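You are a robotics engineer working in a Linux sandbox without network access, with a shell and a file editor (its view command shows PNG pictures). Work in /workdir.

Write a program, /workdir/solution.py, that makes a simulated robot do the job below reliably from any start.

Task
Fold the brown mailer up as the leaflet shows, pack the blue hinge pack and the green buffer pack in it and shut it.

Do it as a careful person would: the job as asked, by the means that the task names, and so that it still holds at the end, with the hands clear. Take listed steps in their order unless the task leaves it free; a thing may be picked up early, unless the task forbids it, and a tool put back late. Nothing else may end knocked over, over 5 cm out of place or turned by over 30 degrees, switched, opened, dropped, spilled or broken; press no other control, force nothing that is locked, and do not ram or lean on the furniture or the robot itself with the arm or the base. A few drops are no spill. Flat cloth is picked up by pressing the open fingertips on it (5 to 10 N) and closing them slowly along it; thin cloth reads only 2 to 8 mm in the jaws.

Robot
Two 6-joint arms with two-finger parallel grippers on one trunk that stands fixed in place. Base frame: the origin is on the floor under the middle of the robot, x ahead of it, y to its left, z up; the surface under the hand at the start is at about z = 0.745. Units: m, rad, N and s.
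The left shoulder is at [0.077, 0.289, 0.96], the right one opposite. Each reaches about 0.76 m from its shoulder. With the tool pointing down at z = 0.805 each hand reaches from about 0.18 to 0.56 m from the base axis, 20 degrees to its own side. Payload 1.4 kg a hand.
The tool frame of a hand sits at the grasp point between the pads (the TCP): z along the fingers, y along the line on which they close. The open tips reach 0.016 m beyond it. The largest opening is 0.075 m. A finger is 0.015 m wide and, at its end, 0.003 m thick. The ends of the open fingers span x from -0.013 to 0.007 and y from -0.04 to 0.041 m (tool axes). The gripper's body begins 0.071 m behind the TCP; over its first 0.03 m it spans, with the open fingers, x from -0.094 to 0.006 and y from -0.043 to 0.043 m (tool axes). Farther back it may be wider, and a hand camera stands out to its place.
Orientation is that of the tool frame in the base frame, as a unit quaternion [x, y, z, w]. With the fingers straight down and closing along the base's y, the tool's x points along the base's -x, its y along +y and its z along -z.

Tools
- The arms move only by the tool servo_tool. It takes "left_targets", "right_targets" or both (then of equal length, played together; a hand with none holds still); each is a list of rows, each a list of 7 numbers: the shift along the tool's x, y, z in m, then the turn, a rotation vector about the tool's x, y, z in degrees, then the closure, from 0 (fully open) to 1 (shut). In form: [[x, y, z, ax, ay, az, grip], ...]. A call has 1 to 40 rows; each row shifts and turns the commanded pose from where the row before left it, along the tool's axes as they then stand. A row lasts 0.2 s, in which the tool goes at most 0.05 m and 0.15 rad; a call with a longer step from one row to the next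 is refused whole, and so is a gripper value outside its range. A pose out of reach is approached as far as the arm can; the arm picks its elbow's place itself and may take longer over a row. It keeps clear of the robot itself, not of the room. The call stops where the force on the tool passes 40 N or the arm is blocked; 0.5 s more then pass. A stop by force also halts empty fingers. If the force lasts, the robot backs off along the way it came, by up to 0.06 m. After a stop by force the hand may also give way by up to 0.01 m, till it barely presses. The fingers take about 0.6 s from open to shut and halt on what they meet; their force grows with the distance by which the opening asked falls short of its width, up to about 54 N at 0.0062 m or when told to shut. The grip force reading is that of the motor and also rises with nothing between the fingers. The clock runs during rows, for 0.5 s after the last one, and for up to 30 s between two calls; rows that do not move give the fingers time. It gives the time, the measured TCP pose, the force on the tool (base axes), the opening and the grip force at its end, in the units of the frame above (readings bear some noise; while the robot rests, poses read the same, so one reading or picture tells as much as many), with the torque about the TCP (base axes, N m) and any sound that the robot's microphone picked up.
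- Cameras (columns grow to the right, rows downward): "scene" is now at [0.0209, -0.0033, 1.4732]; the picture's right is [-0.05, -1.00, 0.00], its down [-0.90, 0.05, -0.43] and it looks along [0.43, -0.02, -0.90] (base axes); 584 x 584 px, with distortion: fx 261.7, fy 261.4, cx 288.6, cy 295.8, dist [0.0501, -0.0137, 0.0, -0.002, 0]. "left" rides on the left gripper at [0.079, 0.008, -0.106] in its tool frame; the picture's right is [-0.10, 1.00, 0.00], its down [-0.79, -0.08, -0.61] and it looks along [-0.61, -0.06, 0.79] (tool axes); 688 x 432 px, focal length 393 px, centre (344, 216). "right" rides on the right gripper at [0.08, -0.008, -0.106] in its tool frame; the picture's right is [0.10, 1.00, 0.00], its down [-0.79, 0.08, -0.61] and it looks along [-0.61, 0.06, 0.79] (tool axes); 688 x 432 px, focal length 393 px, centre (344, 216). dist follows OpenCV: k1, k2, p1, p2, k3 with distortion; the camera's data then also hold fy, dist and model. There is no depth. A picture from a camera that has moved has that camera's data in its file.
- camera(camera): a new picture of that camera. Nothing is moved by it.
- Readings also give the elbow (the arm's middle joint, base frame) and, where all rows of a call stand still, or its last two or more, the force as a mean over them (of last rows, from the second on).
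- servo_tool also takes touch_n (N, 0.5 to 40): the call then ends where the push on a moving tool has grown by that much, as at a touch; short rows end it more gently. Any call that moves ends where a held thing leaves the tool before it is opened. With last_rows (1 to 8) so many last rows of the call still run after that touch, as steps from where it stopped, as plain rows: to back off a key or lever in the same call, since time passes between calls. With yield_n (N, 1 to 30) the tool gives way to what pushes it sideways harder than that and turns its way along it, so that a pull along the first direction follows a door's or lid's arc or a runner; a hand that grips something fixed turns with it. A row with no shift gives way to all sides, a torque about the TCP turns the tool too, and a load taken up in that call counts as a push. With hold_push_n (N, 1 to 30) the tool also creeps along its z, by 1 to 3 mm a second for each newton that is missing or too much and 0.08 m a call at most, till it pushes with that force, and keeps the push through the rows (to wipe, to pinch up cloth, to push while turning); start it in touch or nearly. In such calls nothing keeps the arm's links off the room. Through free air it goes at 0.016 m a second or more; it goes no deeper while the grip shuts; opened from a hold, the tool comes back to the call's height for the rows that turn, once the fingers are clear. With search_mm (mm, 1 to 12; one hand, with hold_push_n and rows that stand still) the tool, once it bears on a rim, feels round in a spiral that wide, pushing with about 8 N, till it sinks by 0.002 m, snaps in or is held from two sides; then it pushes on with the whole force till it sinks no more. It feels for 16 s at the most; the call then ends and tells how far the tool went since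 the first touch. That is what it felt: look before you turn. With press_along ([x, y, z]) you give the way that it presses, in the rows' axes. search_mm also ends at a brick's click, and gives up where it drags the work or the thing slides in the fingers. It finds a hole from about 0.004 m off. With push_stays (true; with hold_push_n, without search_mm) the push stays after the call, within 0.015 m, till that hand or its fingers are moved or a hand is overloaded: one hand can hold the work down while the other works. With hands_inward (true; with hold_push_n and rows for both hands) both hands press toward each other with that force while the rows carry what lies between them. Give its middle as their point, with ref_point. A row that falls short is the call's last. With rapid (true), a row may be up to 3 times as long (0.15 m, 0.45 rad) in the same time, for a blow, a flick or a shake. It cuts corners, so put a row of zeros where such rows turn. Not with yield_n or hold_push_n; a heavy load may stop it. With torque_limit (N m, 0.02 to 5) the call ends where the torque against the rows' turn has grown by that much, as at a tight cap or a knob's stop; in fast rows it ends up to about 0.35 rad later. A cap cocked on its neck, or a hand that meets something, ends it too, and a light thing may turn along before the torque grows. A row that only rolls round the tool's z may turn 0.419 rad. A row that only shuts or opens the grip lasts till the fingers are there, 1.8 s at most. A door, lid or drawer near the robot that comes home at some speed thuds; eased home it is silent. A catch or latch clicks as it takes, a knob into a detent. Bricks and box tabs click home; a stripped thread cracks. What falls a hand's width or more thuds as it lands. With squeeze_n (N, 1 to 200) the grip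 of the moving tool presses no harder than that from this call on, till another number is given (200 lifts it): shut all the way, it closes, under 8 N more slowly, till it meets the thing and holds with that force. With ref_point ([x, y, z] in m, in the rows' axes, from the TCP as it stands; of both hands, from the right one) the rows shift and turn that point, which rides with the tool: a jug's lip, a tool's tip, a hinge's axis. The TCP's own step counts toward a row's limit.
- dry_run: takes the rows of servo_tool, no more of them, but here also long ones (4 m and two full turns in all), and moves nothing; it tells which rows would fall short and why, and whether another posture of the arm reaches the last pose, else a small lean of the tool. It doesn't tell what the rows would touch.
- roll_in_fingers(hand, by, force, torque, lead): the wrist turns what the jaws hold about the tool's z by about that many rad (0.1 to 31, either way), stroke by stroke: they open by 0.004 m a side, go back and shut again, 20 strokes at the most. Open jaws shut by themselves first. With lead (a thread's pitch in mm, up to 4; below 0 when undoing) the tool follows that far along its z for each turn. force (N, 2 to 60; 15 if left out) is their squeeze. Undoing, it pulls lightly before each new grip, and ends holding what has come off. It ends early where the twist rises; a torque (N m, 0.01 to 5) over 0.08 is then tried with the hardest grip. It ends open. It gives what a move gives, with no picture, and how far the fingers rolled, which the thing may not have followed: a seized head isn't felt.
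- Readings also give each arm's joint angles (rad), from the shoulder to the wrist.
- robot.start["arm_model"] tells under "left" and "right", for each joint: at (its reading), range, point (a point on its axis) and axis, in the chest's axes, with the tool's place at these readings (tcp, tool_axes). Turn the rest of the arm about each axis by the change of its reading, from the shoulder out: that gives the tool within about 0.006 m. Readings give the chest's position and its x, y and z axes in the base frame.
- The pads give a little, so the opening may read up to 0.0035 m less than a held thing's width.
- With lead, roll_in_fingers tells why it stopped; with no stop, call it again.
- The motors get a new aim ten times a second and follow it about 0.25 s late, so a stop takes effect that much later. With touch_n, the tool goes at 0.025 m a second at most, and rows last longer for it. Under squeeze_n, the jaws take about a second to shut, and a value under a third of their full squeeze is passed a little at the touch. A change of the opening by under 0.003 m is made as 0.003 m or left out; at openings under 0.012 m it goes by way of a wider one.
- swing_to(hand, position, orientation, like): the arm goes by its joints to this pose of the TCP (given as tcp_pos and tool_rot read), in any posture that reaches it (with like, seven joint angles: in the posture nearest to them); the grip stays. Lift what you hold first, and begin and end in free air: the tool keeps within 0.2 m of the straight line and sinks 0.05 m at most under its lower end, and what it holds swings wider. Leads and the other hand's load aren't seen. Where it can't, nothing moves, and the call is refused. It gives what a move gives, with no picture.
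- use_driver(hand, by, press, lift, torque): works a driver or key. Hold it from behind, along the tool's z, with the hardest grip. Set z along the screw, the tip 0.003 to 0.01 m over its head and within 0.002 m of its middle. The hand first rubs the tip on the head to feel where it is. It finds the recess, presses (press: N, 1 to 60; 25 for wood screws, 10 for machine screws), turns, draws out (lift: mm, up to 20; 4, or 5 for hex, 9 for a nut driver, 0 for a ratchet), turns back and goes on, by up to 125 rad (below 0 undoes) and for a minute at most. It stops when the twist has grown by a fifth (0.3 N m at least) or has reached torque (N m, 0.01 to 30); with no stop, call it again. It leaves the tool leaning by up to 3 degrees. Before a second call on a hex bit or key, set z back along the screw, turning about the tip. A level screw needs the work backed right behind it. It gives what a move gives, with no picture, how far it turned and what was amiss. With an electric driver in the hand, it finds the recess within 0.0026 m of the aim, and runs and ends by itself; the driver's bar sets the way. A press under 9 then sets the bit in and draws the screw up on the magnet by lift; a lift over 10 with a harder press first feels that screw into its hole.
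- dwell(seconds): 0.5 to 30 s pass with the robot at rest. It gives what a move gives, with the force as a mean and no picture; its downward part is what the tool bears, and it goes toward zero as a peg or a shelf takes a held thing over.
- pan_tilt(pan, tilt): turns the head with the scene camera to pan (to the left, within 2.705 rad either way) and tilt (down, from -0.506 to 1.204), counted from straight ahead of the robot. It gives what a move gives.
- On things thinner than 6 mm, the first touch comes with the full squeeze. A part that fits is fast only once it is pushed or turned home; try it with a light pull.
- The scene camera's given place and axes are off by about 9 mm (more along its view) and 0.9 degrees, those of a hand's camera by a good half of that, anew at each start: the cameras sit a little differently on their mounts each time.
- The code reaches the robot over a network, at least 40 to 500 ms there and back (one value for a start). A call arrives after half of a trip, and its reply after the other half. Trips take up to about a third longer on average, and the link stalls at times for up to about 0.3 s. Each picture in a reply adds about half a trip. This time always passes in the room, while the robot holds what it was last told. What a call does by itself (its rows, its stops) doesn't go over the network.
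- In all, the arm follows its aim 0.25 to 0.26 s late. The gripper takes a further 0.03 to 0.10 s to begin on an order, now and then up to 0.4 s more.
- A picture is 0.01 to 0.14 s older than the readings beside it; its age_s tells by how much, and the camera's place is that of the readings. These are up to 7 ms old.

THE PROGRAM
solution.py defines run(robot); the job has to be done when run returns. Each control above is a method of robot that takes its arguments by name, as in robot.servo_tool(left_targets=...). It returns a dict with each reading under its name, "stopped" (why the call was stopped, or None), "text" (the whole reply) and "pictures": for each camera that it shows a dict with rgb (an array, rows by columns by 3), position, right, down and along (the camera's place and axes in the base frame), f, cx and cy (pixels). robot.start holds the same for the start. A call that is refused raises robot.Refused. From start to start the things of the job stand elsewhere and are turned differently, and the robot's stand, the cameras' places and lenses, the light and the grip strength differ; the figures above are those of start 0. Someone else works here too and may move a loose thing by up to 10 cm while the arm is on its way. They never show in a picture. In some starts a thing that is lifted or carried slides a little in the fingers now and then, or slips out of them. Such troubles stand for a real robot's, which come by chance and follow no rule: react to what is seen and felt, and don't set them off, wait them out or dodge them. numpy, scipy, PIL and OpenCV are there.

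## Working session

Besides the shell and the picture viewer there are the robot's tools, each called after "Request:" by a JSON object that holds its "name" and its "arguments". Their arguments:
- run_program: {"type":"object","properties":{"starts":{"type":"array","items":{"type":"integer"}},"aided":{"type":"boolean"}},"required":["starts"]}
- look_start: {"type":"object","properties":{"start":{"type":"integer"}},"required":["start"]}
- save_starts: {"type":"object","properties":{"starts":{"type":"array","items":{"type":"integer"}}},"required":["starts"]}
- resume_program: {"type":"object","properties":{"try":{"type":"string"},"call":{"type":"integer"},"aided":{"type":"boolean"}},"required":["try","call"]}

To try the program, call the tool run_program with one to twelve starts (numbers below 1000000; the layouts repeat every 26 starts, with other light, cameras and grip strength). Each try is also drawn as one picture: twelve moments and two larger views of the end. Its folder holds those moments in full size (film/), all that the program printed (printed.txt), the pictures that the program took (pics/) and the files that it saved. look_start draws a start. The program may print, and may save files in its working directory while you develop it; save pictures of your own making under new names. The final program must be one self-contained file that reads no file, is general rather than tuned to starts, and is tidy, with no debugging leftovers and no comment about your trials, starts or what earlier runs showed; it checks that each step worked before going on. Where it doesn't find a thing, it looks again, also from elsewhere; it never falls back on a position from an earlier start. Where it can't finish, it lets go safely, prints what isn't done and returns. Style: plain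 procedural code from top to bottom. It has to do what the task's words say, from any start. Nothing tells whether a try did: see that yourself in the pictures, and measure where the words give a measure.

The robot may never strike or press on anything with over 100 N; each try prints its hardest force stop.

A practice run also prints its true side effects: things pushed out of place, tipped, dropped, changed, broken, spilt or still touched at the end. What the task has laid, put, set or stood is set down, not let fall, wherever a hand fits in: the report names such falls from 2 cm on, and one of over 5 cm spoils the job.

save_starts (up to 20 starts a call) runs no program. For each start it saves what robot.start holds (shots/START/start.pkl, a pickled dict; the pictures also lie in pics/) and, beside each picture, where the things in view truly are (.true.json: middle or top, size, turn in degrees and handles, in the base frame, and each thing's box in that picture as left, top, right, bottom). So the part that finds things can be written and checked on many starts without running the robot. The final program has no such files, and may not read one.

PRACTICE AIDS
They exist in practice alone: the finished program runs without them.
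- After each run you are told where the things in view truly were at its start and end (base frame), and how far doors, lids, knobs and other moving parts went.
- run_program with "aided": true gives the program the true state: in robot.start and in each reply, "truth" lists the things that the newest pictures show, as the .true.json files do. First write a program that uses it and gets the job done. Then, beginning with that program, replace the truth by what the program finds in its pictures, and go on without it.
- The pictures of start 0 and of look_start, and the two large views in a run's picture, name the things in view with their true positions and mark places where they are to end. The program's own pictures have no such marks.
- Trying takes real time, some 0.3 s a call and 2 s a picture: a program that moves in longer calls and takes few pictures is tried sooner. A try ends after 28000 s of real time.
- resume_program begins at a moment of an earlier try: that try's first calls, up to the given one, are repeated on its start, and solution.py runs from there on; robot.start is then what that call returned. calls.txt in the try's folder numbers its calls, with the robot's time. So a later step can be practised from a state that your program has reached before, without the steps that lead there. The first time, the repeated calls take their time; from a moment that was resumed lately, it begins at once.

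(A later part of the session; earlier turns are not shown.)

```bash
cd /workdir; cat dev/vis.py; cat dev/cal.py; cat dev/chk.py; cat dev/viz.py; cat dev/build.py dev/l.sh dev/off.py dev/hist.py
```

```text
# ---- the blank: name -> (parent, point on the hinge, hinge axis, outline); mm, lying flat
def both(p): return p+[(x,-y) for x,y in p[::-1]]
PANELS={'base':(None,(0,0),(0,0),both([(-66.5,108),(66.5,108)])),
 'F':('base',(-66.5,0),(0,1),both([(-134,105),(-66.5,105)])),'B':('base',(66.5,0),(0,-1),both([(66.5,105),(135,105)])),
 'Lid':('B',(135,0),(0,-1),both([(135,97),(263,97)])),'Tuck':('Lid',(263,0),(0,-1),both([(263,93),(303,93),(315,89),(322,81),(324,72)]))}
EAR=[(70,105),(70,161),(74,165),(117,165),(130,142),(132,105)]
for c,s in (('l',1),('r',-1)):
    for n,par,y0,poly in (('fe','F',105,[(-x,y) for x,y in EAR]),('be','B',105,EAR),('O','base',108,[(-68,108),(-68,176),(68,176),(68,108)]),
        ('T',c+'O',176,[(-64,176),(-64,183),(64,183),(64,176)]),('I',c+'T',183,[(-64,183),(-61.5,248),(61.5,248),(64,183)]),
        ('W','Lid',97,[(136,97),(146,122),(160,136),(175,146),(187,152),(200,155),(238,155),(256,99),(256,97)])):
        PANELS[c+n]=(par,(0,s*y0),(s,0),[(x,s*y) for x,y in poly])
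NAMES=list(PANELS); TABLE=745.
def outline_samples():
    planes,rows=[],[]
    for i,n in enumerate(NAMES):
        A=np.array(PANELS[n][3],float); D=np.roll(A,-1,0)-A; L=np.linalg.norm(D,axis=1); N=D[:,::-1]*[1,-1]/L[:,None]
        N*=np.sign(np.sum(N*(A-A.mean(0)),1))[:,None]; planes.append((N,np.sum(N*A,1)))
        rows+=[(i,*(a+d*(k+.5)/int(l/5)),0,*m,0) for a,d,l,m in zip(A,D,L,N) for k in range(int(l/5))]
    rows=np.array(rows); return planes,rows[:,0].astype(int),rows[:,1:4],rows[:,4:7]
PLANES,EDGE_ID,EDGE_P,EDGE_N=outline_samples()
def frames(box):
    T={}
    for n,(par,piv,ax,_) in PANELS.items():
        R,t=T[par] if par else (rz(box['yaw']),V(box['x'],box['y'],box['z']+1.5))
        r=rotv(V(*ax,0)*np.radians(box.get(n,0))); p=V(*piv,0); T[n]=(R@r,R@(p-r@p)+t)
    return np.array([T[n][0] for n in NAMES]),np.array([T[n][1] for n in NAMES])
def cast(Rs,ts,origin,rays):
    hit=np.full(len(rays),-1); depth=np.full(len(rays),np.inf)
    for i,(R,t,(N,c)) in enumerate(zip(Rs,ts,PLANES)):
        o=(origin-t)@R; d=rays@R; k=(np.copysign(1.5,o[2])-o[2])/(d[:,2]+1e-12)
        on=(k>0)&(k<depth)&((o[:2]+k[:,None]*d[:,:2])@N.T<c+0.01).all(1); hit[on]=i; depth[on]=k[on]
    return hit,depth
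def project(v,P,delta=np.zeros(6)):
    c=(P-v.pos-delta[:3])@(rotv(np.radians(delta[3:]))@v.R); z=np.where(c[...,2]>20,c[...,2],np.nan); x=c[...,0]/z; y=c[...,1]/z
    k1,k2,p1,p2,k3=v.dist; r2=x*x+y*y; d=np.where(r2<3,1+k1*r2+k2*r2*r2+k3*r2**3,np.nan)
    return np.nan_to_num(np.stack([v.K[0,0]*(x*d+2*p1*x*y+p2*(r2+2*x*x))+v.K[0,2],v.K[1,1]*(y*d+p1*(r2+2*y*y)+2*p2*x*y)+v.K[1,2]],-1),nan=-999)
def rays_of(v,uv):
    n=cv2.undistortPoints(np.array(uv,float).reshape(-1,1,2),v.K,v.dist).reshape(-1,2); return np.c_[n,np.ones(len(n))]@v.R.T
def pick(im,uv): return cv2.remap(im,uv[...,0].astype('float32'),uv[...,1].astype('float32'),cv2.INTER_LINEAR)
def view_of(p):
    im=cv2.GaussianBlur(p['rgb'].astype('float32'),(0,0),0.7); light=im.mean(2); level=np.percentile(light,80)
    return SimpleNamespace(rgb=p['rgb'],light=light/level,warm=(im[...,0]-im[...,2])/level,pos=np.array(p['position'])*1e3,
        R=Rot.from_matrix(np.column_stack([p['right'],p['down'],p['along']])).as_matrix(),dist=np.array(p.get('dist',np.zeros(5)),float),
        K=np.array([[p['f'],0,p['cx']],[0,p.get('fy',p['f']),p['cy']],[0,0,1.]]))
def coarse(v,box,reach,turn):
    """Where the flat blank lies in a picture laid out on the table: (score, x, y, yaw)."""
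    g=np.arange(-350-reach,351+reach,4.); X,Y=np.meshgrid(g+box['x'],g+box['y'],indexing='ij')
    uv=project(v,np.stack([X,Y,X*0+box['z']+3],-1)); light=pick(v.light,uv); seen=light>0.45
    w=pick(v.warm,uv)/np.maximum(light,0.45); lo,hi=np.percentile(w[seen],(15,90)); w=(np.clip((w-lo)/(hi-lo+1e-6),0,1)-0.5)*seen
    best=(-np.inf,)
    for yaw in box['yaw']+np.arange(-turn,turn+0.1,1.5):
        m=np.zeros((176,176),'uint8')
        for _,_,_,poly in PANELS.values(): cv2.fillPoly(m,[np.int32((np.array(poly)@rz(yaw)[:2,:2].T+350)[:,::-1]*4)],1,shift=4)
        s=cv2.matchTemplate(w.astype('float32'),2*m.astype('float32')-cv2.dilate(m,np.ones((17,17))),cv2.TM_CCORR); i,j=np.unravel_index(s.argmax(),s.shape)
        best=max(best,(s[i,j]/m.sum(),box['x']+4*i-reach,box['y']+4*j-reach,yaw))
    return best
def edge_points(v,box,delta=np.zeros(6),k=slice(None)):
    Rs,ts=frames(box); R=Rs[EDGE_ID[k]]; P=np.einsum('nij,nj->ni',R,EDGE_P[k])+ts[EDGE_ID[k]]
    return P+1.5*R[:,:,2]*np.sign(np.sum((v.pos-P)*R[:,:,2],1))[:,None],R
def find_edges(v,box,reach):
    """Samples of the card's outline that the view shows, each with the shift (px) to the edge in the picture."""
    P,R=edge_points(v,box); N=np.einsum('nij,nj->ni',R,EDGE_N); uv=project(v,P); t=project(v,P+np.cross(N,R[:,:,2]))-uv
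    n=t[:,::-1]*[1,-1]/(np.linalg.norm(t,axis=1)[:,None]+1e-9); n*=np.sign(np.sum((project(v,P+N)-uv)*n,1))[:,None]
    k=np.flatnonzero((uv>6).all(1)&(uv<np.array(v.light.shape[::-1])-7).all(1))
    if len(k)==0: return k,n[k],uv[k],np.zeros(0)
    Rs,ts=frames(box); gap=max(3,min(reach,8))
    hits=[cast(Rs,ts,v.pos,rays_of(v,uv[k]+s*n[k]))[0] for s in (-1,2,gap)]
    k=k[(hits[0]==EDGE_ID[k])&(hits[1]<0)&(hits[2]<0)]
    if len(k)==0: return k,n[k],uv[k],np.zeros(0)
    s=np.arange(-reach-7,reach+7.1,0.5); at=uv[k,None]+n[k,None]*s[:,None]; w=pick(v.warm,at); l=pick(v.light,at)
    e=(w[:,12:-16]-w[:,16:-12])*(np.maximum(l[:,22:-6],l[:,28:])>0.45)*(l[:,:-28]>0.45)
    j=e.argmax(1); i=np.arange(len(k)); c=np.clip(j,1,e.shape[1]-2); a,b,d=e[i,c-1],e[i,c],e[i,c+1]
    shift=s[14+j]+0.5*np.clip((d-a)/(2*np.maximum(2*b-a-d,1e-6)),-.5,.5); good=e[i,j]>0.05
    return k[good],n[k][good],uv[k][good],shift[good]
def fit_camera(v,box,reaches=(24,16,10,6,4,3)):
    for reach in reaches:
        k,n,uv,shift=find_edges(v,box,reach)
        if len(k)<40: return None
        P=edge_points(v,box,k=k)[0]; J=np.column_stack([np.sum((project(v,P,d*0.01)-uv)*n,1)/0.01 for d in np.eye(6)]); x=np.zeros(6)
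        for _ in range(10):
            r=shift-J@x; w=1/(1+(r/max(0.5,reach/6))**2); H=J.T@(J*w[:,None]); x=np.linalg.solve(H+np.diag([0.01]*3+[0.1]*3),J.T@(w*shift))
        v.pos=v.pos+x[:3]; v.R=rotv(np.radians(x[3:]))@v.R
    v.n=int(np.sum(np.abs(r)<1)); v.of=len(k)
    return H if v.n>max(40,0.6*len(k)) else None
def fingertips(views):
    light=np.percentile([v.light for v in views],85,axis=0); tips=[]
    for u0 in (180,390):
        crop=light[110:270,u0:u0+130]; up=cv2.resize(crop.astype('float32'),None,fx=4,fy=4)
        dark=up<(np.percentile(crop,3)+np.median(crop[:20]))/2
        _,lab=cv2.connectedComponents(dark.astype('uint8')); row=lab[-1][lab[-1]>0]
        r,c=np.nonzero(lab==np.bincount(row).argmax()); top=r<r.min()+10
        tips.append((u0+(c[top].mean()+.5)/4-.5,110+r.min()/4-.5))
    return np.array(tips)
def camera_of(h,q,par,mount):
    p,R,_=fk(h,q+np.radians(par[:6]+par[6:12]*(q-QMID)))
    return p*1e3+R@(mount[0]+par[12:15]),R@rotv(np.radians(par[15:18]))@mount[1]
def adjust(shots,tips,x):
    """Least squares for both arms' joint errors, the cameras' mounts and the blank's place."""
    sigma=np.r_[np.tile([1.5,1.5,1.5,3,3,3]+[0.7]*6+[4]*3+[0.7]*3,2),10,10,0.7,1.0]
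    def residuals(x):
        out=[x/sigma]; Rb=rz(x[39]); org=V(S.seen0['x'],S.seen0['y'],TABLE)
        for v in shots:
            i=18*HANDS.index(v.cam); pos,R=camera_of(v.cam,v.q,x[i:i+18],S.arm[v.cam].mount)
            e=v.weight@np.r_[v.pos-org-Rb.T@(pos-org-x[36:39]),np.degrees(logr(v.R@R.T@Rb))]; out.append(e/(1+e@e/(30 if len(shots)>6 else 1e9))**0.25)
        for h,(v,uv,gap) in tips.items():
            par=x[18*HANDS.index(h):]; m=S.arm[h].mount; c=SimpleNamespace(pos=m[0]+par[12:15],R=rotv(np.radians(par[15:18]))@m[1],K=v.K,dist=v.dist)
            out.append((project(c,np.array([[4,-gap/2-1.2,0],[4,gap/2+1.2,0]]))-uv).ravel()/0.7)
        return np.concatenate(out)
    for _ in range(4):
        r=residuals(x); J=np.column_stack([(residuals(x+d*0.01)-r)/0.01 for d in np.eye(40)]); x=x-np.linalg.lstsq(J,r,rcond=None)[0]
    S.res=residuals(x)[40:]
    return x
def measure(v,box):
    """Finds the camera's place from the flat blank in its picture."""
    score,x,y,yaw=coarse(v,box,60,7.5); r=rz(box['yaw']-yaw)
    v.pos=r@(v.pos-V(x,y,0))+V(box['x'],box['y'],0); v.R=r@v.R; H=fit_camera(v,box)
    if H is None: return False
    J=fk(v.cam,v.q)[2]*V(1e3,1e3,1e3,57.3,57.3,57.3)[:,None] if v.cam in HANDS else np.zeros((6,6))
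    C=4*np.linalg.inv(H+1e-4*np.eye(6))+J@J.T*0.0012**2+np.diag([0.3**2]*3+[0.04**2]*3)
    v.weight=np.linalg.cholesky(np.linalg.inv(C)).T
    return True
LOOKS=[((320,110,170),(0,0,0)),((350,50,100),(0,0,-30)),((340,130,130),(-90,30,0)),((370,170,160),(0,0,-90)),((430,130,120),(-90,15,-100)),((320,100,100),(-90,15,-70)),
       ((360,20,150),(-60,25,-20)),((420,170,90),(-90,45,-30)),((380,200,120),(0,25,-60)),((340,70,140),(0,10,20))]
def park(h): return W(S.Rb.T@(V(0.29,SIDE[h]*0.40,0.93)-S.org)*1e3,S.Rb.T@DOWN,0)
def look(cam):
    p=shot(cam); v=view_of(p); v.cam=cam
    if cam in HANDS:
        a=S.arm[cam]; v.q=joints(cam)-PLAY*a.way
        if not hasattr(a,'mount'):
            R=Rot.from_quat(S.r[cam+'_tool_rot']).as_matrix(); a.mount=(R.T@(v.pos-np.array(S.r[cam+'_tcp_pos'])*1e3)-[0,0,TIP*1e3],R.T@v.R); a.par=np.zeros(18)
        v.pos,v.R=camera_of(cam,v.q,a.par,a.mount)
    elif hasattr(S,'scene'): v.pos,v.R=S.scene
    return v
def calibrate():
    move(left=park('left'),right=park('right'))
    scene=look('scene'); score,x,y,yaw=coarse(scene,dict(x=380,y=20,z=TABLE,yaw=0),160,9)
    box=S.seen0=dict(x=x,y=y,z=TABLE,yaw=0); print('coarse',score,x,y,yaw)
    S.org=V(x,y,TABLE)/1e3; rebase(); shots=[]; tips={}; est=np.zeros(40)
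    for h in HANDS:
        own=[]; a=S.arm[h]
        for p,(az,lean,turn) in LOOKS:
            go(h,W(V(*p)-[x,0,0],att(az,lean,turn),0)); v=look(h); own.append(v)
            v.pos=rz(-est[39])@(v.pos-S.org*1e3-est[36:39])+S.org*1e3; v.R=rz(-est[39])@v.R; p0=v.pos.copy()
            ok=measure(v,box)
            if S.verbose or not ok: print(h,p,ok,getattr(v,'n',0),getattr(v,'of',0),v.pos-p0)
            if ok:
                shots.append(v)
                if len(own) in (1,3): est=adjust(shots,tips,est); a.par=est[18*HANDS.index(h):][:18]
        tips[h]=(v,fingertips(own),S.r[h+'_opening']*1e3); move(**{h:park(h)})
    est=adjust(shots,tips,est)
    for i,h in enumerate(HANDS):
        a=S.arm[h]; a.par=est[18*i:18*i+18]; a.off=np.radians(a.par[:6]); a.slope=np.radians(a.par[6:12]); print(h,a.par)
    S.org=S.org+est[36:39]/1e3; S.Rb=rz(est[39]); rebase(); S.blank=dict(x=S.org[0]*1e3,y=S.org[1]*1e3,z=S.org[2]*1e3,yaw=est[39])
    print('blank',S.org*1e3,est[39].round(2),'true',S.box if hasattr(S,'box') else '','rms %.2f'%S.res[:-8].std(),'tips',S.res[-8:],len(shots))
    ok=measure(scene,S.blank); S.scene=(scene.pos,scene.R); print('scene',ok,scene.n,scene.of)
def key(): return '%.2f'%S.robot.start['pictures']['scene']['f']
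def calibrated(name=None):
    name=name or key()
    if name in CACHE:
        c=pickle.loads(CACHE[name])
        for h in HANDS: a=S.arm[h]; a.par,a.mount=c[h]; a.off=np.radians(a.par[:6]); a.slope=np.radians(a.par[6:12])
        S.blank,S.scene,S.true0=c['blank'],c['scene'],c['true0']; S.org=V(S.blank['x'],S.blank['y'],S.blank['z'])/1e3; S.Rb=rz(S.blank['yaw']); rebase()
    else:
        S.verbose=False; calibrate(); S.true0=S.raw
        pickle.dump(dict({h:(S.arm[h].par,S.arm[h].mount) for h in HANDS},blank=S.blank,scene=S.scene,true0=S.true0,key=name),open('cal.pkl','wb'))
    S.verbose=False; record('cal')
import sys; sys.path.insert(0,'/workdir/dev')
import numpy as np, off, viz
from scipy.spatial import ConvexHull
def hulls(op):
    return [ConvexHull(g).equations for g in viz.gripper(op)]
def pan_pts():
    out={}
    import cv2
    for n,(_,_,_,poly) in viz.PAN.items():
        P=np.array(poly,float); pts=[]
        for a,b in zip(P,np.roll(P,-1,0)): pts+=[a+(b-a)*t for t in np.arange(0,1,2/np.linalg.norm(b-a))]
        for x in np.arange(P[:,0].min(),P[:,0].max(),4):
            for y in np.arange(P[:,1].min(),P[:,1].max(),4):
                if cv2.pointPolygonTest(P.astype('float32'),(float(x),float(y)),False)>0: pts.append((x,y))
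        out[n]=np.c_[np.array(pts),np.zeros(len(pts))]
    return out
PTS=pan_pts()
def placed(ang):
    T={};out={}
    for n,(par,piv,ax,poly) in viz.PAN.items():
        R,t=T[par] if par else (np.eye(3),np.array([0,0,1.5])); r=viz.rotv(np.r_[ax,0]*np.radians(ang.get(n,0))); p=np.r_[piv,0.]
        T[n]=(R@r,R@(p-r@p)+t); out[n]=PTS[n]@T[n][0].T+T[n][1]
    return out
def clear(p,R,op,ang,lim=12):
    H=hulls(op); res={}
    for n,P in placed(ang).items():
        Q=(P-p)@R; d=[(Q@E[:,:3].T+E[:,3]).max(1).min()-1.5 for E in H]; i=int(np.argmin(d))
        if d[i]<lim: res[n]='%.0f%s'%(d[i],(['tip','f1','f2','f3','f4']*2+['rail','motor','mnt','cam'])[i])
    return res
def clear2(G,ang,lim=12):
    res={}; names=['tip','f1','f2','f3','f4']*2+['rail','motor','mnt','cam','WRIST','WRIST2','ARM']; H=[ConvexHull(x).equations for x in G]
    for n,P in placed(ang).items():
        d=[(P@E[:,:3].T+E[:,3]).max(1).min()-1.5 for E in H]; i=int(np.argmin(d))
        if d[i]<lim: res[n]='%.0f%s'%(d[i],names[i])
    return res
def parts(g,h,p,R,op,q):
    S=g['S']; P,A=g['fk'](h,q,True); P=(P-S.org)@S.Rb*1e3; A=A@S.Rb
    G=[x@R.T+p for x in viz.gripper(op)]; wc=p+R@[-44,0,-182]; d=(P[4]-wc)/np.linalg.norm(P[4]-wc)
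    return G+[viz.cyl(wc+d*30,wc+d*88,31),viz.cyl(P[3]-A[3]*35,P[3]+A[3]*35,31),viz.cyl(P[3],P[2],28)]
def check(g,h,wps,angs=None,box=(375,0),yaw=0,show=True,labels=None,q0=None):
    S=g['S']; S.org=np.array([box[0],box[1],745])/1e3; S.Rb=g['rz'](yaw); q=g['QMID'].copy() if q0 is None else q0; op=75; worst=[0,0,999,999]; prev=None
    for i,w in enumerate(wps):
        p,R,gr,_=g['M'](h,w); p=np.array(p,float); op=op if gr is None else 75*(1-gr)
        if R is None: R=prev[1]
        if prev is None: prev=(p,g['DOWN'])
        for t in (.25,.5,.75,1): q,e=g['solve'](h,prev[0]+(p-prev[0])*t,prev[1]@g['rotv'](t*g['logr'](prev[1].T@R)),q)
        prev=(p,R); G=parts(g,h,p,R,op,q); z=[x[:,2].min() for x in G]
        Wd=np.vstack([np.vstack([x,(x[:,None]+x[None]).reshape(-1,3)/2]) for x in G])@S.Rb.T+S.org*1e3
        d=np.maximum(np.maximum(Wd[:,0]-160,np.abs(Wd[:,2]-848)-18),np.abs(Wd[:,1])-350).min()
        worst=[max(worst[0],e[0]),max(worst[1],e[1]),min(worst[2],min(z[10:])),min(worst[3],d)]
        if show: print(labels[i] if labels else i,p.round(0),'err %.0f %.0f'%e,'q',np.degrees(q).round(0),'z fing %.0f body %.0f'%(min(z[:10]),min(z[10:])),'plate %.0f'%d,clear2(G,angs if isinstance(angs,dict) else angs[i]) if angs else '')
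    return np.round(worst)
import numpy as np,cv2,pickle,glob,sys
def rotv(v): return cv2.Rodrigues(np.asarray(v,float))[0]
def sym(p): return p+[(x,-y) for x,y in p[::-1]]
PAN={'base':(None,(0,0),(0,0),sym([(-66.5,108),(66.5,108)])),
 'F':('base',(-66.5,0),(0,1),sym([(-134,105),(-66.5,105)])),'B':('base',(66.5,0),(0,-1),sym([(66.5,105),(135,105)])),
 'Lid':('B',(135,0),(0,-1),sym([(135,97),(263,97)])),'Tuck':('Lid',(263,0),(0,-1),sym([(263,93),(303,93),(315,89),(322,81),(324,72)]))}
for c,s in (('l',1),('r',-1)):
    m=lambda P:[(x,s*y) for x,y in P]; ear=[(70,105),(70,161),(74,165),(117,165),(130,142),(132,105)]
    PAN[c+'fe']=('F',(0,s*105),(s,0),m([(-x,y) for x,y in ear])); PAN[c+'be']=('B',(0,s*105),(s,0),m(ear))
    PAN[c+'O']=('base',(0,s*108),(s,0),m([(-68,108),(-68,176),(68,176),(68,108)])); PAN[c+'T']=(c+'O',(0,s*176),(s,0),m([(-64,176),(-64,183),(64,183),(64,176)]))
    PAN[c+'I']=(c+'T',(0,s*183),(s,0),m([(-64,183),(-61.5,248),(61.5,248),(64,183)]))
    PAN[c+'W']=('Lid',(0,s*97),(s,0),m([(136,97),(146,122),(160,136),(175,146),(187,152),(200,155),(238,155),(256,97)]))
def panels(ang):
    T={};out={}
    for n,(par,piv,ax,poly) in PAN.items():
        R,t=T[par] if par else (np.eye(3),np.array([0,0,1.5])); r=rotv(np.r_[ax,0]*np.radians(ang.get(n,0))); p=np.r_[piv,0.]
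        T[n]=(R@r,R@(p-r@p)+t); out[n]=np.c_[poly,np.zeros(len(poly))]@T[n][0].T+T[n][1]
    return out
def boxp(x,y,z): return np.array([(a,b,c) for a in x for b in y for c in z],float)
def cyl(a,b,r):
    d=np.array(b,float)-a; d/=np.linalg.norm(d); u=np.cross(d,[.3,.5,.8]); u/=np.linalg.norm(u); v=np.cross(d,u)
    return np.array([np.array(e)+r*(np.cos(t)*u+np.sin(t)*v) for e in (a,b) for t in np.arange(0,6.28,.52)])
def gripper(op):
    G=[]; L=[(0,-7,3),(-25,-25,8),(-45,-45,15),(-56,-62,20),(-66,-94,26),(-83,-94,27)]
    for s in (1,-1):
        for (z0,x0,t0),(z1,x1,t1) in zip(L,L[1:]): G.append(np.vstack([boxp((x0,6),(s*op/2,s*(op/2+t0)),(z0,)),boxp((x1,6),(s*op/2,s*(op/2+t1)),(z1,))]))
    return G+[boxp((-94,6),(-45,45),(-83,-103)),cyl((-44,0,-103),(-44,0,-210),30),boxp((-15,75),(-5,5),(-128,-136)),boxp((68,96),(-20,20),(-116,-146))]
def scene(H):
    O=[]; c,yaw,_=H['box']; R=H['Rb'].T@rotv([0,0,np.radians(yaw)]); t=H['Rb'].T@(c-H['org'])*1e3; t[2]=0
    for n,P in panels(H['ang']).items(): O.append((P@R.T+t,(90,150,200)))
    w=lambda P:(np.array(P)-H['org'])@H['Rb']*1e3
    for h,((p,Rh),op,(P,A)) in H['hand'].items():
        col=(200,90,40) if h=='left' else (60,60,200); P=w(P); A=A@H['Rb']
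        O+=[(g@Rh.T+p,col) for g in gripper(op)]
        wc=p+Rh@[-44,0,-182]; d=(P[4]-wc)/np.linalg.norm(P[4]-wc)
        O+=[(cyl(wc+d*30,wc+d*88,31),col),(cyl(P[3]-A[3]*35,P[3]+A[3]*35,31),col),(cyl(P[3],P[2],28),col)]
    O.append((w(boxp((0,.16),(-.35,.35),(.83,.866))),(90,90,90)))
    return O
VIEWS={'front':([0,-1,0],[0,0,-1]),'left':([-1,0,0],[0,0,-1]),'top':([0,-1,0],[-1,0,0])}
def draw(H,title='',k=0.9,Wd=480,Ht=330):
    O=scene(H); ims=[]
    for n,(r,d) in VIEWS.items():
        A=np.array([r,d],float); im=np.full((Ht,Wd,3),255,'uint8'); c=np.array([Wd/2,Ht-20 if n!='top' else Ht/2+20]); dep=np.cross(r,d)
        if n!='top': cv2.line(im,(0,Ht-20),(Wd,Ht-20),(0,0,0),1)
        for P,col in sorted(O,key=lambda o:-(o[0]@dep).mean()):
            hull=cv2.convexHull(((P@A.T*k+c)*8).astype('int32')); o=im.copy(); cv2.fillConvexPoly(o,hull,col,cv2.LINE_AA,3)
            im=cv2.addWeighted(o,.3,im,.7,0); cv2.polylines(im,[hull],True,tuple(int(x*.6) for x in col),1,cv2.LINE_AA,3)
        cv2.putText(im,title+' '+n,(4,14),0,.45,(0,0,0),1); cv2.rectangle(im,(0,0),(Wd-1,Ht-1),(0,0,0)); ims.append(im)
    return np.hstack(ims)
if __name__=='__main__':
    d=sorted(glob.glob('/workdir/runs/'+('' if sys.argv[1]=='last' else sys.argv[1])+'*'))[-1]; H=pickle.load(open(d+'/shots.pkl','rb'))['hist']
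    cv2.imwrite('/tmp/m.png',np.vstack([draw(H[int(i)],'#%s %s'%(i,H[int(i)]['tag'])) for i in sys.argv[2:]]))
import sys,glob,pickle
C={}
for f in sorted(glob.glob('/workdir/runs/*/cal.pkl')):
    b=open(f,'rb').read(); C[pickle.loads(b)['key']]=b; C[f.split('/')[-2].split('_')[1]]=b
RES=None
for a in [a for a in sys.argv if a[0]=='@']:
    sys.argv.remove(a); n,i=a[1:].split('#'); d=glob.glob('/workdir/runs/%s_*'%n)[0]; H=pickle.load(open(d+'/shots.pkl','rb'))['hist'][int(i)]; RES=pickle.dumps(H)
    L=[l.split() for l in open(d+'/calls.txt') if l[0].isdigit()]; c=min(L,key=lambda l:abs(float(l[1])-H['t'])+(l[3]=='camera')*0.04); print('resume',d.split('/')[-1],'call',c,H['t'],H['tag'])
src=''.join(open('/workdir/dev/%s.py'%n).read() for n in ['lib2','vis','cal']+sys.argv[1:])
am=pickle.load(open('/workdir/shots/0/start.pkl','rb'))['arm_model']
open('/workdir/solution.py','w').write(src+'CACHE=%r\nMODEL=pickle.loads(%r)\nRESUME=%r\n'%(C,pickle.dumps(am),RES))
compile(src,'s','exec')
#!/bin/bash
# compact log: each move line joined with its state line
n=$(ls -d /workdir/runs/* | tail -1 | sed 's/.*runs.\([0-9]*\)_.*/\1/')
for d in /workdir/runs/${R:-$n}_*; do echo "== $d"; python3 - $d/log.txt "$@" <<'P'
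import sys,re
L=open(sys.argv[1]).read().split('\n'); out=[]; last={}
for l in L:
    if l.startswith('     >>'):
        head,_,_=l.partition(' tilt '); m=re.match(r'.*box (\[.*\]) yaw (\S+) tilt (\S+) ?(.*)',l)
        cur=dict(x.replace('?','').split('=') for x in m[4].split()); cur['box']=' '.join('%.0f'%float(x) for x in m[1][1:-1].split()+[m[2],m[3]])
        ch=' '.join('%s=%s'%(k,cur.get(k,'0')) for k in sorted(set(cur)|set(last)) if cur.get(k,'0')!=last.get(k,'0') and (k=='box' or abs(float(cur.get(k,0))-float(last.get(k,0)))>1.5))
        for k in set(cur)|set(last):
            if k=='box' or abs(float(cur.get(k,0))-float(last.get(k,0)))>1.5: last[k]=cur.get(k,'0')
        if ch and out: out[-1]+=' | '+ch
    elif l:
        l=re.sub(r'-?\d+\.\d*',lambda m:'%.0f'%float(m[0]),l) if l.startswith('#') else l
        out.append(re.sub(r'\s+',' ',l).replace('[ ','[').replace(' ]',']').replace(',','').replace('-0 ','0 '))
pat=sys.argv[2] if len(sys.argv)>2 else ''
i=next((i for i,l in enumerate(out) if re.search(pat,l)),0)
print('\n'.join(l[:230] for l in out[i:]))
P
done
# offline: exec the library with a perfect robot
import pickle,os,sys,numpy as np
os.chdir('/tmp')
def lib(*names):
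    g={}
    exec(''.join(open('/workdir/dev/%s.py'%n).read() for n in names),g); g['print']=print
    st=pickle.load(open('/workdir/shots/0/start.pkl','rb'))
    class Mock:
        start=st
        def servo_tool(s,**kw):
            r=dict(g['S'].r); r['text']=''; r['stopped']=None
            for h in g['HANDS']:
                a=g['S'].arm[h]; r[h+'_joint angles']=np.insert(a.q,2,0); r[h+'_opening']=0.075*(1-a.grip)
                for row in kw.get(h+'_targets',[]):
                    if np.linalg.norm(row[:3])>.05 or np.linalg.norm(row[3:6])>8.5: print('LONG ROW',h,np.round(row,3))
            return r
        def dwell(s,seconds): return s.servo_tool()
    g['init'](Mock()); g['S'].verbose=False
    return g
import pickle,numpy as np,sys,glob
np.set_printoptions(precision=1,suppress=True,linewidth=200)
d=sorted(glob.glob('/workdir/runs/'+('' if sys.argv[1]=='last' else sys.argv[1])+'*'))[-1]; D=pickle.load(open(d+'/shots.pkl','rb'))
for i,H in list(enumerate(D['hist']))[int(sys.argv[2]):int(sys.argv[3])]:
    print(i,H['tag'],*[x for h in ('left','right') for x in (h[0],H['hand'][h][0][0],H.get('aim',{}).get(h,''),H.get('F',{}).get(h,''))],(H['Rb'].T@(H['box'][0]-H['org'])*1e3),' '.join('%s=%.0f'%(n,a) for n,a in H['ang'].items() if abs(a)>2))
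```

```bash
cd /workdir; ls runs; cat dev/plan.py dev/reh.py; ls runs/043*; ls runs/043*/film; cat shots/2/pics/000_scene.true.json | head -c 3000
```

```text
003_start0
004_start0
005_start0
006_start2
007_start2
008_start2
009_start2
010_start2
011_start2
011_start7
012_start2
013_start2
014_start2
015_start2
016_start2
017_start2
018_start2
019_start0
019_start2
019_start7
020_start0
020_start2
020_start7
021_start2
022_start2
023_start2
024_start2
025_start2
026_start2
027_start2
028_start2
029_start2
030_start2
031_start2
032_start2
033_start2
034_start2
035_start2
036_start2
037_start2
038_start2
039_start2
040_start2
041_start2
042_start2
043_start2
import sys; sys.path.insert(0,'/workdir/dev')
import numpy as np, off, viz, chk, itertools
PN=['tip','f1','f2','f3','f4']*2+['rail','motor','mnt','cam']
def cloud(angs):
    P=[];N=[]
    for a in angs:
        for n,p in chk.placed(a).items(): P.append(p[::2]); N+=[n]*len(p[::2])
    return np.vstack(P),np.array(N)
def gaps(p,R,H,P):
    Q=(P-p)@R; k=(Q[:,2]<25)&(np.abs(Q[:,1])<95)&(np.abs(Q[:,0])<125); Q=Q[k]
    D=np.array([(Q@E[:,:3].T+E[:,3]).max(1) for E in H])-1.5
    return D,k
def score(p,R,H,G,P,N,work,free=('tip','f1')):
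    D,k=gaps(p,R,H,P); n=N[k]; w=np.isin(n,work)
    for i,x in enumerate(PN):
        if x in free: D[i,w]=99
        if x=='tip': D[i]=99
        if x=='f1': D[i]+=6
    i,j=np.unravel_index(D.argmin(),D.shape); best=(D[i,j],n[j]+':'+PN[i])
    B=np.vstack(G[2:5]+G[7:])@R.T+p; z=(B[:,2]-np.where(np.abs(B[:,1])>255,21,3)).min()
    return min(best,(z,'table'))
def search(g,steps,grid,boxes,op=0,top=3,maxturn=35):
    """steps: (label,p,angs,work). Best smooth orientation path."""
    S=g['S']; H=chk.hulls(op); G=viz.gripper(op); Rs=[g['att'](*o) for o in grid]; T=[]
    for lab,p,angs,work in steps:
        P,N=cloud(angs); row=[]
        for R in Rs:
            s=score(p,R,H,G,P,N,work)
            if s[0]>-2:
                for b in boxes:
                    S.org=np.array([*b,745])/1e3; S.Rb=np.eye(3); q,e=g['solve']('left',p,R,g['QMID'].copy())
                    if e[0]>1 or e[1]>1.5: s=(-9,'ik'); break
            row.append(s)
        T.append(row)
    Q=np.array([g['Rot'].from_matrix(R).as_quat() for R in Rs]); A=np.degrees(2*np.arccos(np.clip(np.abs(Q@Q.T),0,1)))
    C=np.array([[np.maximum(0,14-s[0])**2 for s in row] for row in T]); V=C[0]; back=[]
    for c in C[1:]:
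        M=V[:,None]+np.where(A<maxturn,A*0.3,1e6); back.append(M.argmin(0)); V=M.min(0)+c
    i=V.argmin(); path=[i]
    for b in back[::-1]: i=b[i]; path.append(i)
    for (lab,p,_,_),row,i in zip(steps,T,path[::-1]): print(lab,p.round(),grid[i],'%.0f %s'%row[i],'| best',[(grid[j],round(row[j][0])) for j in np.argsort([-r[0] for r in row])[:top]])
# offline rehearsal: runs steps with a perfect robot and reports the least distances (plate, other hand, table) per move call
import sys; sys.path.insert(0,'/workdir/dev')
import numpy as np, off, chk
from scipy.spatial import cKDTree
def dense(G): return np.vstack([np.vstack([x,(x[:,None]+x[None]).reshape(-1,3)/2]) if len(x)<17 else np.vstack([x[:13]*t+x[13:]*(1-t) for t in np.linspace(0,1,9)]) for x in G])
def rehearse(steps,box,yaw=0,ang={},mods=('lib2','vis','cal','st'),lim=(35,50,8)):
    g=off.lib(*mods); S=g['S']; S.org=np.array([*box,745])/1e3; S.Rb=g['rz'](yaw); g['rebase'](); S.ang=dict(ang); trace=[]
    for n in ('shot','locate','state','record'): g[n]=lambda *a,**k:None
    g['move'](left=g['park']('left'),right=g['park']('right'))
    solve0=g['solve']; move0=g['move']
    def solve(h,p,R,q):
        q,e=solve0(h,p,R,q); trace.append((h,q,e)); return q,e
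    def move(**kw):
        trace.clear(); q0={h:S.arm[h].q for h in g['HANDS']}; op={h:75*(1-S.arm[h].grip) for h in g['HANDS']}; g['print']=lambda *a:None; r=move0(**kw); w=[999,999,999,0,0]; at=None
        for h,q,e in trace[::2]+trace[-1:]:
            q0[h]=q; C={k:chk.parts(g,k,*g['tip_of'](k,q0[k]),min(op[k],75*(1-S.arm[k].grip)),q0[k]) for k in g['HANDS']}; A=dense(C[h]); Wd=A@S.Rb.T+S.org*1e3
            d=np.linalg.norm(np.maximum(0,np.c_[Wd[:,0]-160,np.abs(Wd[:,2]-848)-18,np.abs(Wd[:,1])-350]),axis=1).min()
            hh=cKDTree(dense(C[g['OTHER'][h]])).query(A)[0].min(); z=min(x[:,2].min() for x in C[h][10:])
            w=[min(w[0],d),min(w[1],hh),min(w[2],z),max(w[3],e[0]),max(w[4],e[1])]
        if w[0]<lim[0] or w[1]<lim[1] or w[2]<lim[2] or w[3]>2 or w[4]>3: print(box,sys._getframe(2).f_code.co_name,kw.get('tag',''),h,S.arm[h].aim[0].round(),'plate %.0f hands %.0f table %.0f ik %.0f %.0f'%tuple(w))
        return r
    g['solve']=solve; g['move']=move; exec(steps,g)
calls.txt
film
film.png
log.txt
pics
printed.txt
shots.pkl
solution.py
00_418s.png
01_442s.png
02_447s.png
03_447s.png
04_454s.png
05_472s.png
06_488s.png
07_515s.png
08_541s.png
09_541s.png
10_558s.png
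11_558s.png
{"time_s": 0.0, "things": [{"name": "brown mailer", "centre": [0.375, -0.025, 0.746], "size": [0.216, 0.133, 0.003], "yaw": -90.0, "tilt": 0, "foot_top_z": [0.745, 0.748], "box": [256, 283, 326, 324]}, {"name": "blue hinge pack", "centre": [0.44, 0.312, 0.755], "size": [0.055, 0.095, 0.021], "yaw": 83.0, "tilt": 0, "foot_top_z": [0.745, 0.766], "box": [171, 272, 198, 302]}, {"name": "brown mailer inside", "top": [0.379, -0.025, 0.748], "size": [0.172, 0.106], "yaw": -90.0}, {"name": "green buffer pack", "centre": [0.389, -0.379, 0.754], "size": [0.05, 0.075, 0.019], "yaw": -79.0, "tilt": 0, "foot_top_z": [0.745, 0.764], "box": [387, 281, 414, 306]}, {"name": "brown mailer left front ear", "centre": [0.276, 0.11, 0.746], "handles": [[0.28, 0.134, 0.746]], "moves": "turns", "axis": [1.0, 0.0, 0.0], "pivot": [0.274, 0.08, 0.746], "now": -0.0, "shut_open": [90.0, 0.0], "box": [235, 324, 257, 345]}, {"name": "brown mailer right front ear", "centre": [0.276, -0.16, 0.746], "handles": [[0.28, -0.184, 0.746]], "moves": "turns", "axis": [-1.0, 0.0, 0.0], "pivot": [0.274, -0.13, 0.746], "now": -0.0, "shut_open": [90.0, 0.0], "box": [325, 320, 348, 341]}, {"name": "brown mailer front wall", "centre": [0.275, -0.025, 0.746], "moves": "turns", "axis": [0.0, 1.0, 0.0], "pivot": [0.309, -0.025, 0.746], "now": 0.0, "shut_open": [90.0, 0.0], "box": [256, 320, 328, 345]}, {"name": "brown mailer left outer wall", "centre": [0.375, 0.117, 0.746], "moves": "turns", "axis": [1.0, 0.0, 0.0], "pivot": [0.375, 0.083, 0.746], "now": 0.0, "shut_open": [90.0, 0.0], "box": [234, 287, 257, 325]}, {"name": "brown mailer right outer wall", "centre": [0.375, -0.167, 0.746], "moves": "turns", "axis": [-1.0, 0.0, 0.0], "pivot": [0.375, -0.133, 0.746], "now": 0.0, "shut_open": [90.0, 0.0], "box":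 [322, 282, 348, 321]}, {"name": "brown mailer right wall top", "centre": [0.375, -0.205, 0.746], "moves": "turns", "axis": [-1.0, 0.0, 0.0], "pivot": [0.375, -0.201, 0.746], "now": 0.0, "shut_open": [90.0, 0.0], "box": [342, 283, 350, 319]}, {"name": "brown mailer left wall top", "centre": [0.375, 0.155, 0.746], "moves": "turns", "axis": [1.0, 0.0, 0.0], "pivot": [0.375, 0.151, 0.746], "now": 0.0, "shut_open": [90.0, 0.0]}, {"name": "brown mailer right inner wall", "centre": [0.375, -0.242, 0.746], "handles": [[0.375, -0.267, 0.746]], "moves": "turns", "axis": [-1.0, 0.0, 0.0], "pivot": [0.375, -0.208, 0.746], "now": 0.0, "shut_open": [90.0, 0.0], "box": [344, 283, 372, 319]}, {"name": "brown mailer left inner wall", "centre": [0.375, 0.192, 0.746], "handles": [[0.375, 0.217, 0.746]], "moves": "turns", "axis": [1.0, 0.0, 0.0], "pivot": [0.375, 0.158, 0.746], "now": 0.0, "shut_open": [90.0, 0.0], "box": [209, 294, 229, 324]}, {"name": "brown mailer right back ear", "centre": [0.474, -0.16, 0.746], "handles": [[0.47, -0.184, 0.746]], "moves": "turns", "axis": [-1.0, 0.0, 0.0], "pivot": [0.476, -0.13, 0.746], "now": 0.0, "shut_open": [90.0, 0.0], "box": [319, 267, 339, 283]}, {"name": "brown 
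```

```bash
cd /workdir; dev/l.sh; R=033 dev/l.sh | tail -40; R=034 dev/l.sh | tail -40; R=035 dev/l.sh | tail -30; R=036 dev/l.sh | tail -40
```

```text
== /workdir/runs/043_start2
#3 wall t=453 l at [-16 104 46] err [-2 0 1] 0 F [-1 0 1] op 9 | box=0 -1 1 0 0
#4 held t=454 l at [-19 105 43] err [-5 1 -2] 1 F [-1 0 16] op 9
flick right (0 248) z0 1.0 err [-1.3 -19.5 -1.7] | box=-0 1 1 0 0 rI=13 rO=11 rT=14
#12 bent t=467 r at [-17 -97 122] err [-3 1 -2] 0 F [2 0 -0] op 75 | box=6 3 3 2 2 rO=-1 rW=25
#14 around t=472 r at [-16 -244 131] err [-2 0 -2] 0 F [-1 1 0] op 75 | Lid=0 box=5 3 3 2 1 rI=2 rT=16
flick right (0 248) z0 1.5 err [-1. -2. -2.] | box=4 3 4 2 2 rI=9 rO=12 rT=28 rW=27
#22 bent t=484 r at [-15 -97 124] err [-1 1 -0] 0 F [3 1 -0] op 75 | box=5 4 2 2 1 rO=-2 rW=29
#24 around t=488 r at [-15 -245 132] err [-1 -1 -2] 0 F [-1 1 -0] op 75 | rI=3 rT=38
#26 under t=491 r at [-16 -205 42] err [-2 -1 -2] 0 F [0 -2 -1] op 0 | box=4 4 1 2 0 rI=6 rO=3 rT=45
#27 level t=496 r at [-12 -89 57] err [2 0 2] 1 F [0 -2 -1] op 56 | rI=11 rT=140 rbe=88 rfe=88
#28 roll t=498 r at [-12 -87 45] err [2 3 3] 1 F [-1 -1 2] op 47 | rO=0 rT=146
#29 press t=502 r at [-17 -98 31] err [-3 0 -5] 1 F [1 2 23] op 56 | box=4 4 0 2 0 rI=21 rT=155 rbe=110 rfe=110 | box=4 4 0 1 0 rI=23
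 STOP stopped in row 4 (right hand): the held thing left the tool; the commanded pose is now the measured one
#31 eased t=515 r at [-11 -94 40] err [0 0 0] 0 F [0 0 -1] op 56 | F=91 box=6 4 1 2 0
#32 roll t=519 r at [-11 -90 15] err [3 7 -0] 1 F [-2 1 2] op 28 | box=5 3 1 1 0 rT=153
#33 roll t=521 r at [-10 -90 14] err [4 10 1] 2 F [1 3 0] op 20 | box=4 2 1 1 0 rI=33 rO=-2 rT=145 rbe=104 rfe=104
#34 roll t=522 r at [-9 -95 14] err [5 8 -0] 1 F [-1 0 1] op 10 | box=4 1 2 1 1 rI=37 rT=142 rbe=102 rfe=102
#35 pinch t=523 r at [-12 -100 12] err [2 3 -2] 2 F [-1 -1 2] op 2 | box=2 2 1 0 0 rI=71 rT=109 rbe=93 rfe=93
#36 upright t=524 r at [-10 -98 15] err [4 6 1] 2 F [-3 -4 4] op 3 | box=3 4 2 1 1 rI=74 rO=-4 rT=106 rfe=91
#37 open t=526 r at [-12 -93 14] err [2 11 -0] 2 F [-2 1 2] op 29 | box=1 -2 3 0 1 rI=64 rT=116 rbe=95 rfe=95
 RESYNC right [2.5 1.8]
 RESYNC left [16.9 12.1]
#48 seat t=548 r at [-71 -109 13] err [-71 -6 -59] 16 F [0 0 6] op 0 | B=89 F=89 box=-27 -10 3 -3 1 rI=37 rO=1 rT=92 rbe=74 rfe=56
#50 up t=553 r at [0 -98 134] err [0 5 4] 1 F [0 0 -2] op 0 | box=-27 -10 0 -3 0
== /workdir/runs/033_start2
flick left (0 248) z0 -0.3 err [2.3 22.6 -1.2] | B=74 F=75 lI=11 lO=14 lT=12
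#10 bent t=270 l at [-2 107 125] err [4 5 1] 1 F [2 -1 1] op 74 | lO=0 lT=7
#12 around t=276 l at [2 211 49] err [2 6 -1] 1 F [1 0 0] op 60 | lI=-2
#13 pinch t=277 l at [1 210 48] err [1 5 -2] 1 F [0 -1 1] op 0
flick left (0 248) z0 -0.1 err [2.7 15.2 -0.6] | lI=9 lO=13 lT=23
#21 bent t=290 l at [2 115 125] err [8 13 1] 2 F [2 2 2] op 75 | F=72 lI=12 lO=51 lT=33 lbe=75 lfe=74
#23 around t=296 l at [2 211 49] err [2 6 -1] 1 F [1 0 1] op 60 | lI=1 lO=23 lT=15 lbe=73 lfe=70
#24 pinch t=297 l at [2 209 50] err [2 4 -0] 1 F [1 1 1] op 2 | box=-0 1 0 0 0 lI=5 lO=17 lT=19
#25 raised t=302 l at [1 136 108] err [1 33 1] 6 F [0 5 5] op 2 | B=72 box=-1 2 0 1 0 lI=9 lO=63 lT=23 lbe=79 lfe=79
#29 clear t=314 l at [-5 255 68] err [1 5 -2] 1 F [1 0 2] op 0 | box=1 3 0 0 0 lO=33 lT=17 lbe=73 lfe=70
#30 under t=316 l at [-4 176 34] err [2 21 2] 4 F [-2 6 4] op 0 | lI=25 lO=26 lT=64
#31 roll t=317 l at [-4 170 42] err [2 32 2] 6 F [-2 6 5] op 0 | lI=18 lO=34
#32 roll t=318 l at [-3 163 50] err [3 41 5] 8 F [-3 8 6] op 0 | lI=15 lO=42 lT=62
#33 roll t=322 l at [-4 116 72] err [2 5 -2] 2 F [-1 0 2] op 62 | lI=10 lO=78 lT=34 lbe=85 lfe=85
#34 roll t=325 l at [0 102 74] err [6 6 2] 1 F [0 1 -1] op 65 | lI=12 lO=86 lT=43 lbe=88 lfe=88
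#35 roll t=326 l at [0 90 68] err [6 3 8] 1 F [-1 2 2] op 62 | lI=27 lO=93 lbe=102 lfe=102
#36 roll t=328 l at [2 85 59] err [8 1 10] 2 F [-3 4 6] op 59 | lI=56 lT=34
#37 roll t=329 l at [2 89 56] err [8 1 18] 2 F [-4 4 11] op 48 | lI=86 lT=20 lbe=95 lfe=95
#38 roll t=330 l at [3 93 56] err [9 -2 27] 3 F [-8 8 17] op 40 | lI=101 lO=91 lT=11 lbe=91 lfe=91
#39 roll t=331 l at [3 93 59] err [9 -11 35] 6 F [-8 9 20] op 38 | lI=104
#40 pinch t=336 l at [3 95 58] err [9 -9 34] 4 F [-9 5 19] op 33 | B=74 F=74 box=2 3 0 0 0 lI=110
#42 open t=337 l at [4 96 58] err [10 -8 35] 4 F [-8 4 18] op 33 | lI=108 lT=14
 STOP stopped in row 5 (left hand): the held thing left the tool; the commanded pose is now the measured one
#43 up t=339 l at [-21 101 109] err [0 0 0] 0 F [-1 0 1] op 30 | box=-1 5 0 1 0 lI=64 lO=49 lT=24 lbe=75 lfe=75
== /workdir/runs/034_start2
 RESYNC right [17.2 10.5] | box=-4 -5 0 0 0
#9 on ears t=333 r at [-1 -93 73] err [-1 -1 -0] 1 F [-3 -2 8] op 73 | box=0 0 1 0 0
#10 clamped t=334 r at [-1 -96 62] err [-1 -4 -8] 3 F [-1 -2 16] op 33 | B=88 F=83 lbe=78 rbe=72 rfe=70
#13 under t=340 l at [-7 169 25] err [-1 14 -7] 3 F [0 10 5] op 0 | box=1 -2 0 -1 0 lO=25
#14 roll t=341 l at [-4 144 31] err [2 6 -9] 3 F [0 2 1] op 0 | B=86 F=81 box=4 -9 2 -2 1 lO=35 lbe=80 lfe=73 rbe=84 rfe=79
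#15 roll t=342 l at [-6 128 34] err [0 6 -11] 2 F [0 2 1] op 0 | lO=51 lbe=84 lfe=80
#16 roll t=343 l at [-5 116 66] err [1 5 -9] 2 F [0 2 -3] op 62 | box=4 -12 22 -2 12 lO=71 lbe=87 lfe=85 rO=12 rbe=97 rfe=90
#17 roll t=345 l at [0 106 68] err [6 10 -3] 2 F [-1 4 0] op 62 | box=4 -11 21 -2 11 lO=90 lbe=90 lfe=90
#18 roll t=346 l at [7 115 50] err [13 28 -12] 7 F [2 6 -0] op 62 | box=5 -18 9 -3 5 rO=5 rbe=99
#19 roll t=348 l at [-8 107 37] err [-2 23 -12] 5 F [-4 8 5] op 59 | box=-3 -30 0 2 0 rO=0 rbe=108 rfe=102
#20 roll t=349 l at [-5 102 32] err [1 14 -6] 3 F [-2 4 2] op 49 | B=88 F=83 box=-3 -33 0 2 0 rbe=112 rfe=105
#21 roll t=350 l at [-6 100 24] err [0 5 -5] 1 F [-2 2 1] op 35
#22 roll t=351 l at [-6 107 20] err [0 3 -3] 1 F [-1 2 1] op 22 | lO=88
#23 pinch t=352 l at [-6 107 20] err [0 3 -3] 1 F [0 1 1] op 0 | lO=85
#25 open t=353 l at [-6 108 19] err [0 4 -4] 1 F [-2 4 2] op 30 | lO=90 lT=20
#26 up t=355 l at [-17 112 105] err [0 4 -4] 1 F [1 1 -1] op 30 | lO=71 lbe=88 lfe=86 | B=82 F=81 lO=47 lT=18 lbe=80 lfe=78 rbe=75 rfe=72
== /workdir/runs/035_start2
 RESYNC right [15.7 12.3] | B=83 F=78 box=-1 -1 0 -1 0 lI=9 lO=25 lT=17 lbe=73 rbe=62 rfe=57
#11 under t=357 l at [-8 206 43] err [-2 2 -0] 0 F [2 2 -1] op 0 | box=0 0 0 -0 0
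#12 roll t=358 l at [-8 190 67] err [-2 4 -1] 1 F [1 0 -0] op 20 | B=80 lO=38
#13 roll t=360 l at [-7 165 77] err [-1 4 -0] 0 F [3 2 -2] op 45 | B=76 F=73 box=-0 1 0 -0 0 lI=11 lO=55 lT=22 lbe=78 lfe=76
#14 roll t=361 l at [-8 133 75] err [-2 5 -2] 1 F [0 2 0] op 62 | B=74 lI=13 lO=73 lT=25 lbe=84 lfe=84
#15 roll t=362 l at [-8 104 72] err [-2 3 0] 1 F [-1 2 1] op 62 | lI=15 lO=89 lbe=90 lfe=90
#16 roll t=364 l at [-7 91 67] err [-1 1 6] 1 F [-2 2 1] op 55 | lI=23 lO=94 lT=42 lbe=106 lfe=104
#17 roll t=366 l at [-4 86 61] err [2 -2 12] 2 F [-3 4 4] op 52 | lI=51 lT=38 lbe=104
#18 roll t=367 l at [-3 89 57] err [3 -1 19] 3 F [-6 7 10] op 43 | box=0 0 0 -0 0 lI=86 lO=92 lT=22 lbe=96 lfe=95
#19 roll t=368 l at [-3 92 56] err [3 -4 26] 3 F [-8 10 18] op 37 | lI=102 lT=13 lbe=92 lfe=92
#20 roll t=370 l at [-4 93 56] err [2 -11 31] 5 F [-9 11 20] op 33 | lI=108 lO=90 lbe=90 lfe=90
#21 pinch t=371 l at [-3 94 56] err [3 -10 32] 4 F [-8 8 22] op 33
#23 open t=372 l at [-3 94 56] err [3 -10 32] 4 F [-7 7 22] op 33
 STOP stopped in row 4 (left hand): the held thing left the tool; the commanded pose is now the measured one
#24 up t=374 l at [-10 100 96] err [0 0 0] 0 F [0 0 -0] op 29 | F=75 box=-0 1 0 -0 0 lI=68 lO=68 lT=21 lbe=83 lfe=82
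 RESYNC right [17.5 10.] | box=-1 -0 0 1 0 lI=61 lO=50 lbe=75 lfe=75
== /workdir/runs/036_start2
 RESYNC left [3.6 0.7]
 RESYNC right [17.6 10.6] | box=-4 -5 0 0 0
#12 under t=340 l at [-7 203 45] err [-1 0 2] 0 F [1 0 -1] op 0 | box=0 0 0 0 0
#13 level t=344 l at [-5 87 66] err [1 -2 11] 2 F [-1 4 2] op 56 | lI=32 lO=95 lT=41 lbe=105 lfe=105 | box=1 -2 0 0 0 lbe=103 lfe=103
#18 on ears t=359 r at [1 -93 74] err [1 -1 1] 1 F [-2 -1 7] op 75 | box=1 -3 0 0 0
#19 clamped t=361 r at [2 -98 58] err [2 -6 -10] 4 F [-3 -2 22] op 24 | F=87 lI=30 lO=90 lT=47 lW=-3 lbe=90 lfe=90 rbe=70 rfe=68 | box=1 -3 1 0 0
#21 roll t=363 l at [-1 85 60] err [5 -4 11] 2 F [-2 3 3] op 53 | box=1 -3 0 0 0 lI=39 lT=53
#22 roll t=364 l at [2 87 52] err [8 -3 14] 2 F [-3 3 6] op 42 | box=2 -3 0 0 0 lI=59 lT=59
#23 roll t=365 l at [2 91 45] err [8 -5 15] 2 F [-2 3 5] op 33 | box=2 -4 0 0 0 lI=77 lT=62
#24 roll t=366 l at [4 94 38] err [10 -10 14] 3 F [0 0 3] op 22 | lI=97 lT=64
#25 pinch t=367 l at [4 101 36] err [10 -3 12] 3 F [2 -3 6] op 12 | F=85 lI=111 lT=67
#27 open t=368 l at [3 96 35] err [9 -8 11] 2 F [1 0 2] op 30 | box=2 -4 1 0 0 lI=96 lT=60
#28 up t=370 l at [-6 96 128] err [1 0 3] 0 F [0 1 -1] op 30 | B=91 box=2 -3 1 0 0 lI=88 lT=55
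 RESYNC right [3.4 0.8] | B=82 F=81 box=2 -3 0 0 0 lI=59 lO=52 lT=35 lW=-1 lbe=81 lfe=80 rbe=68
```

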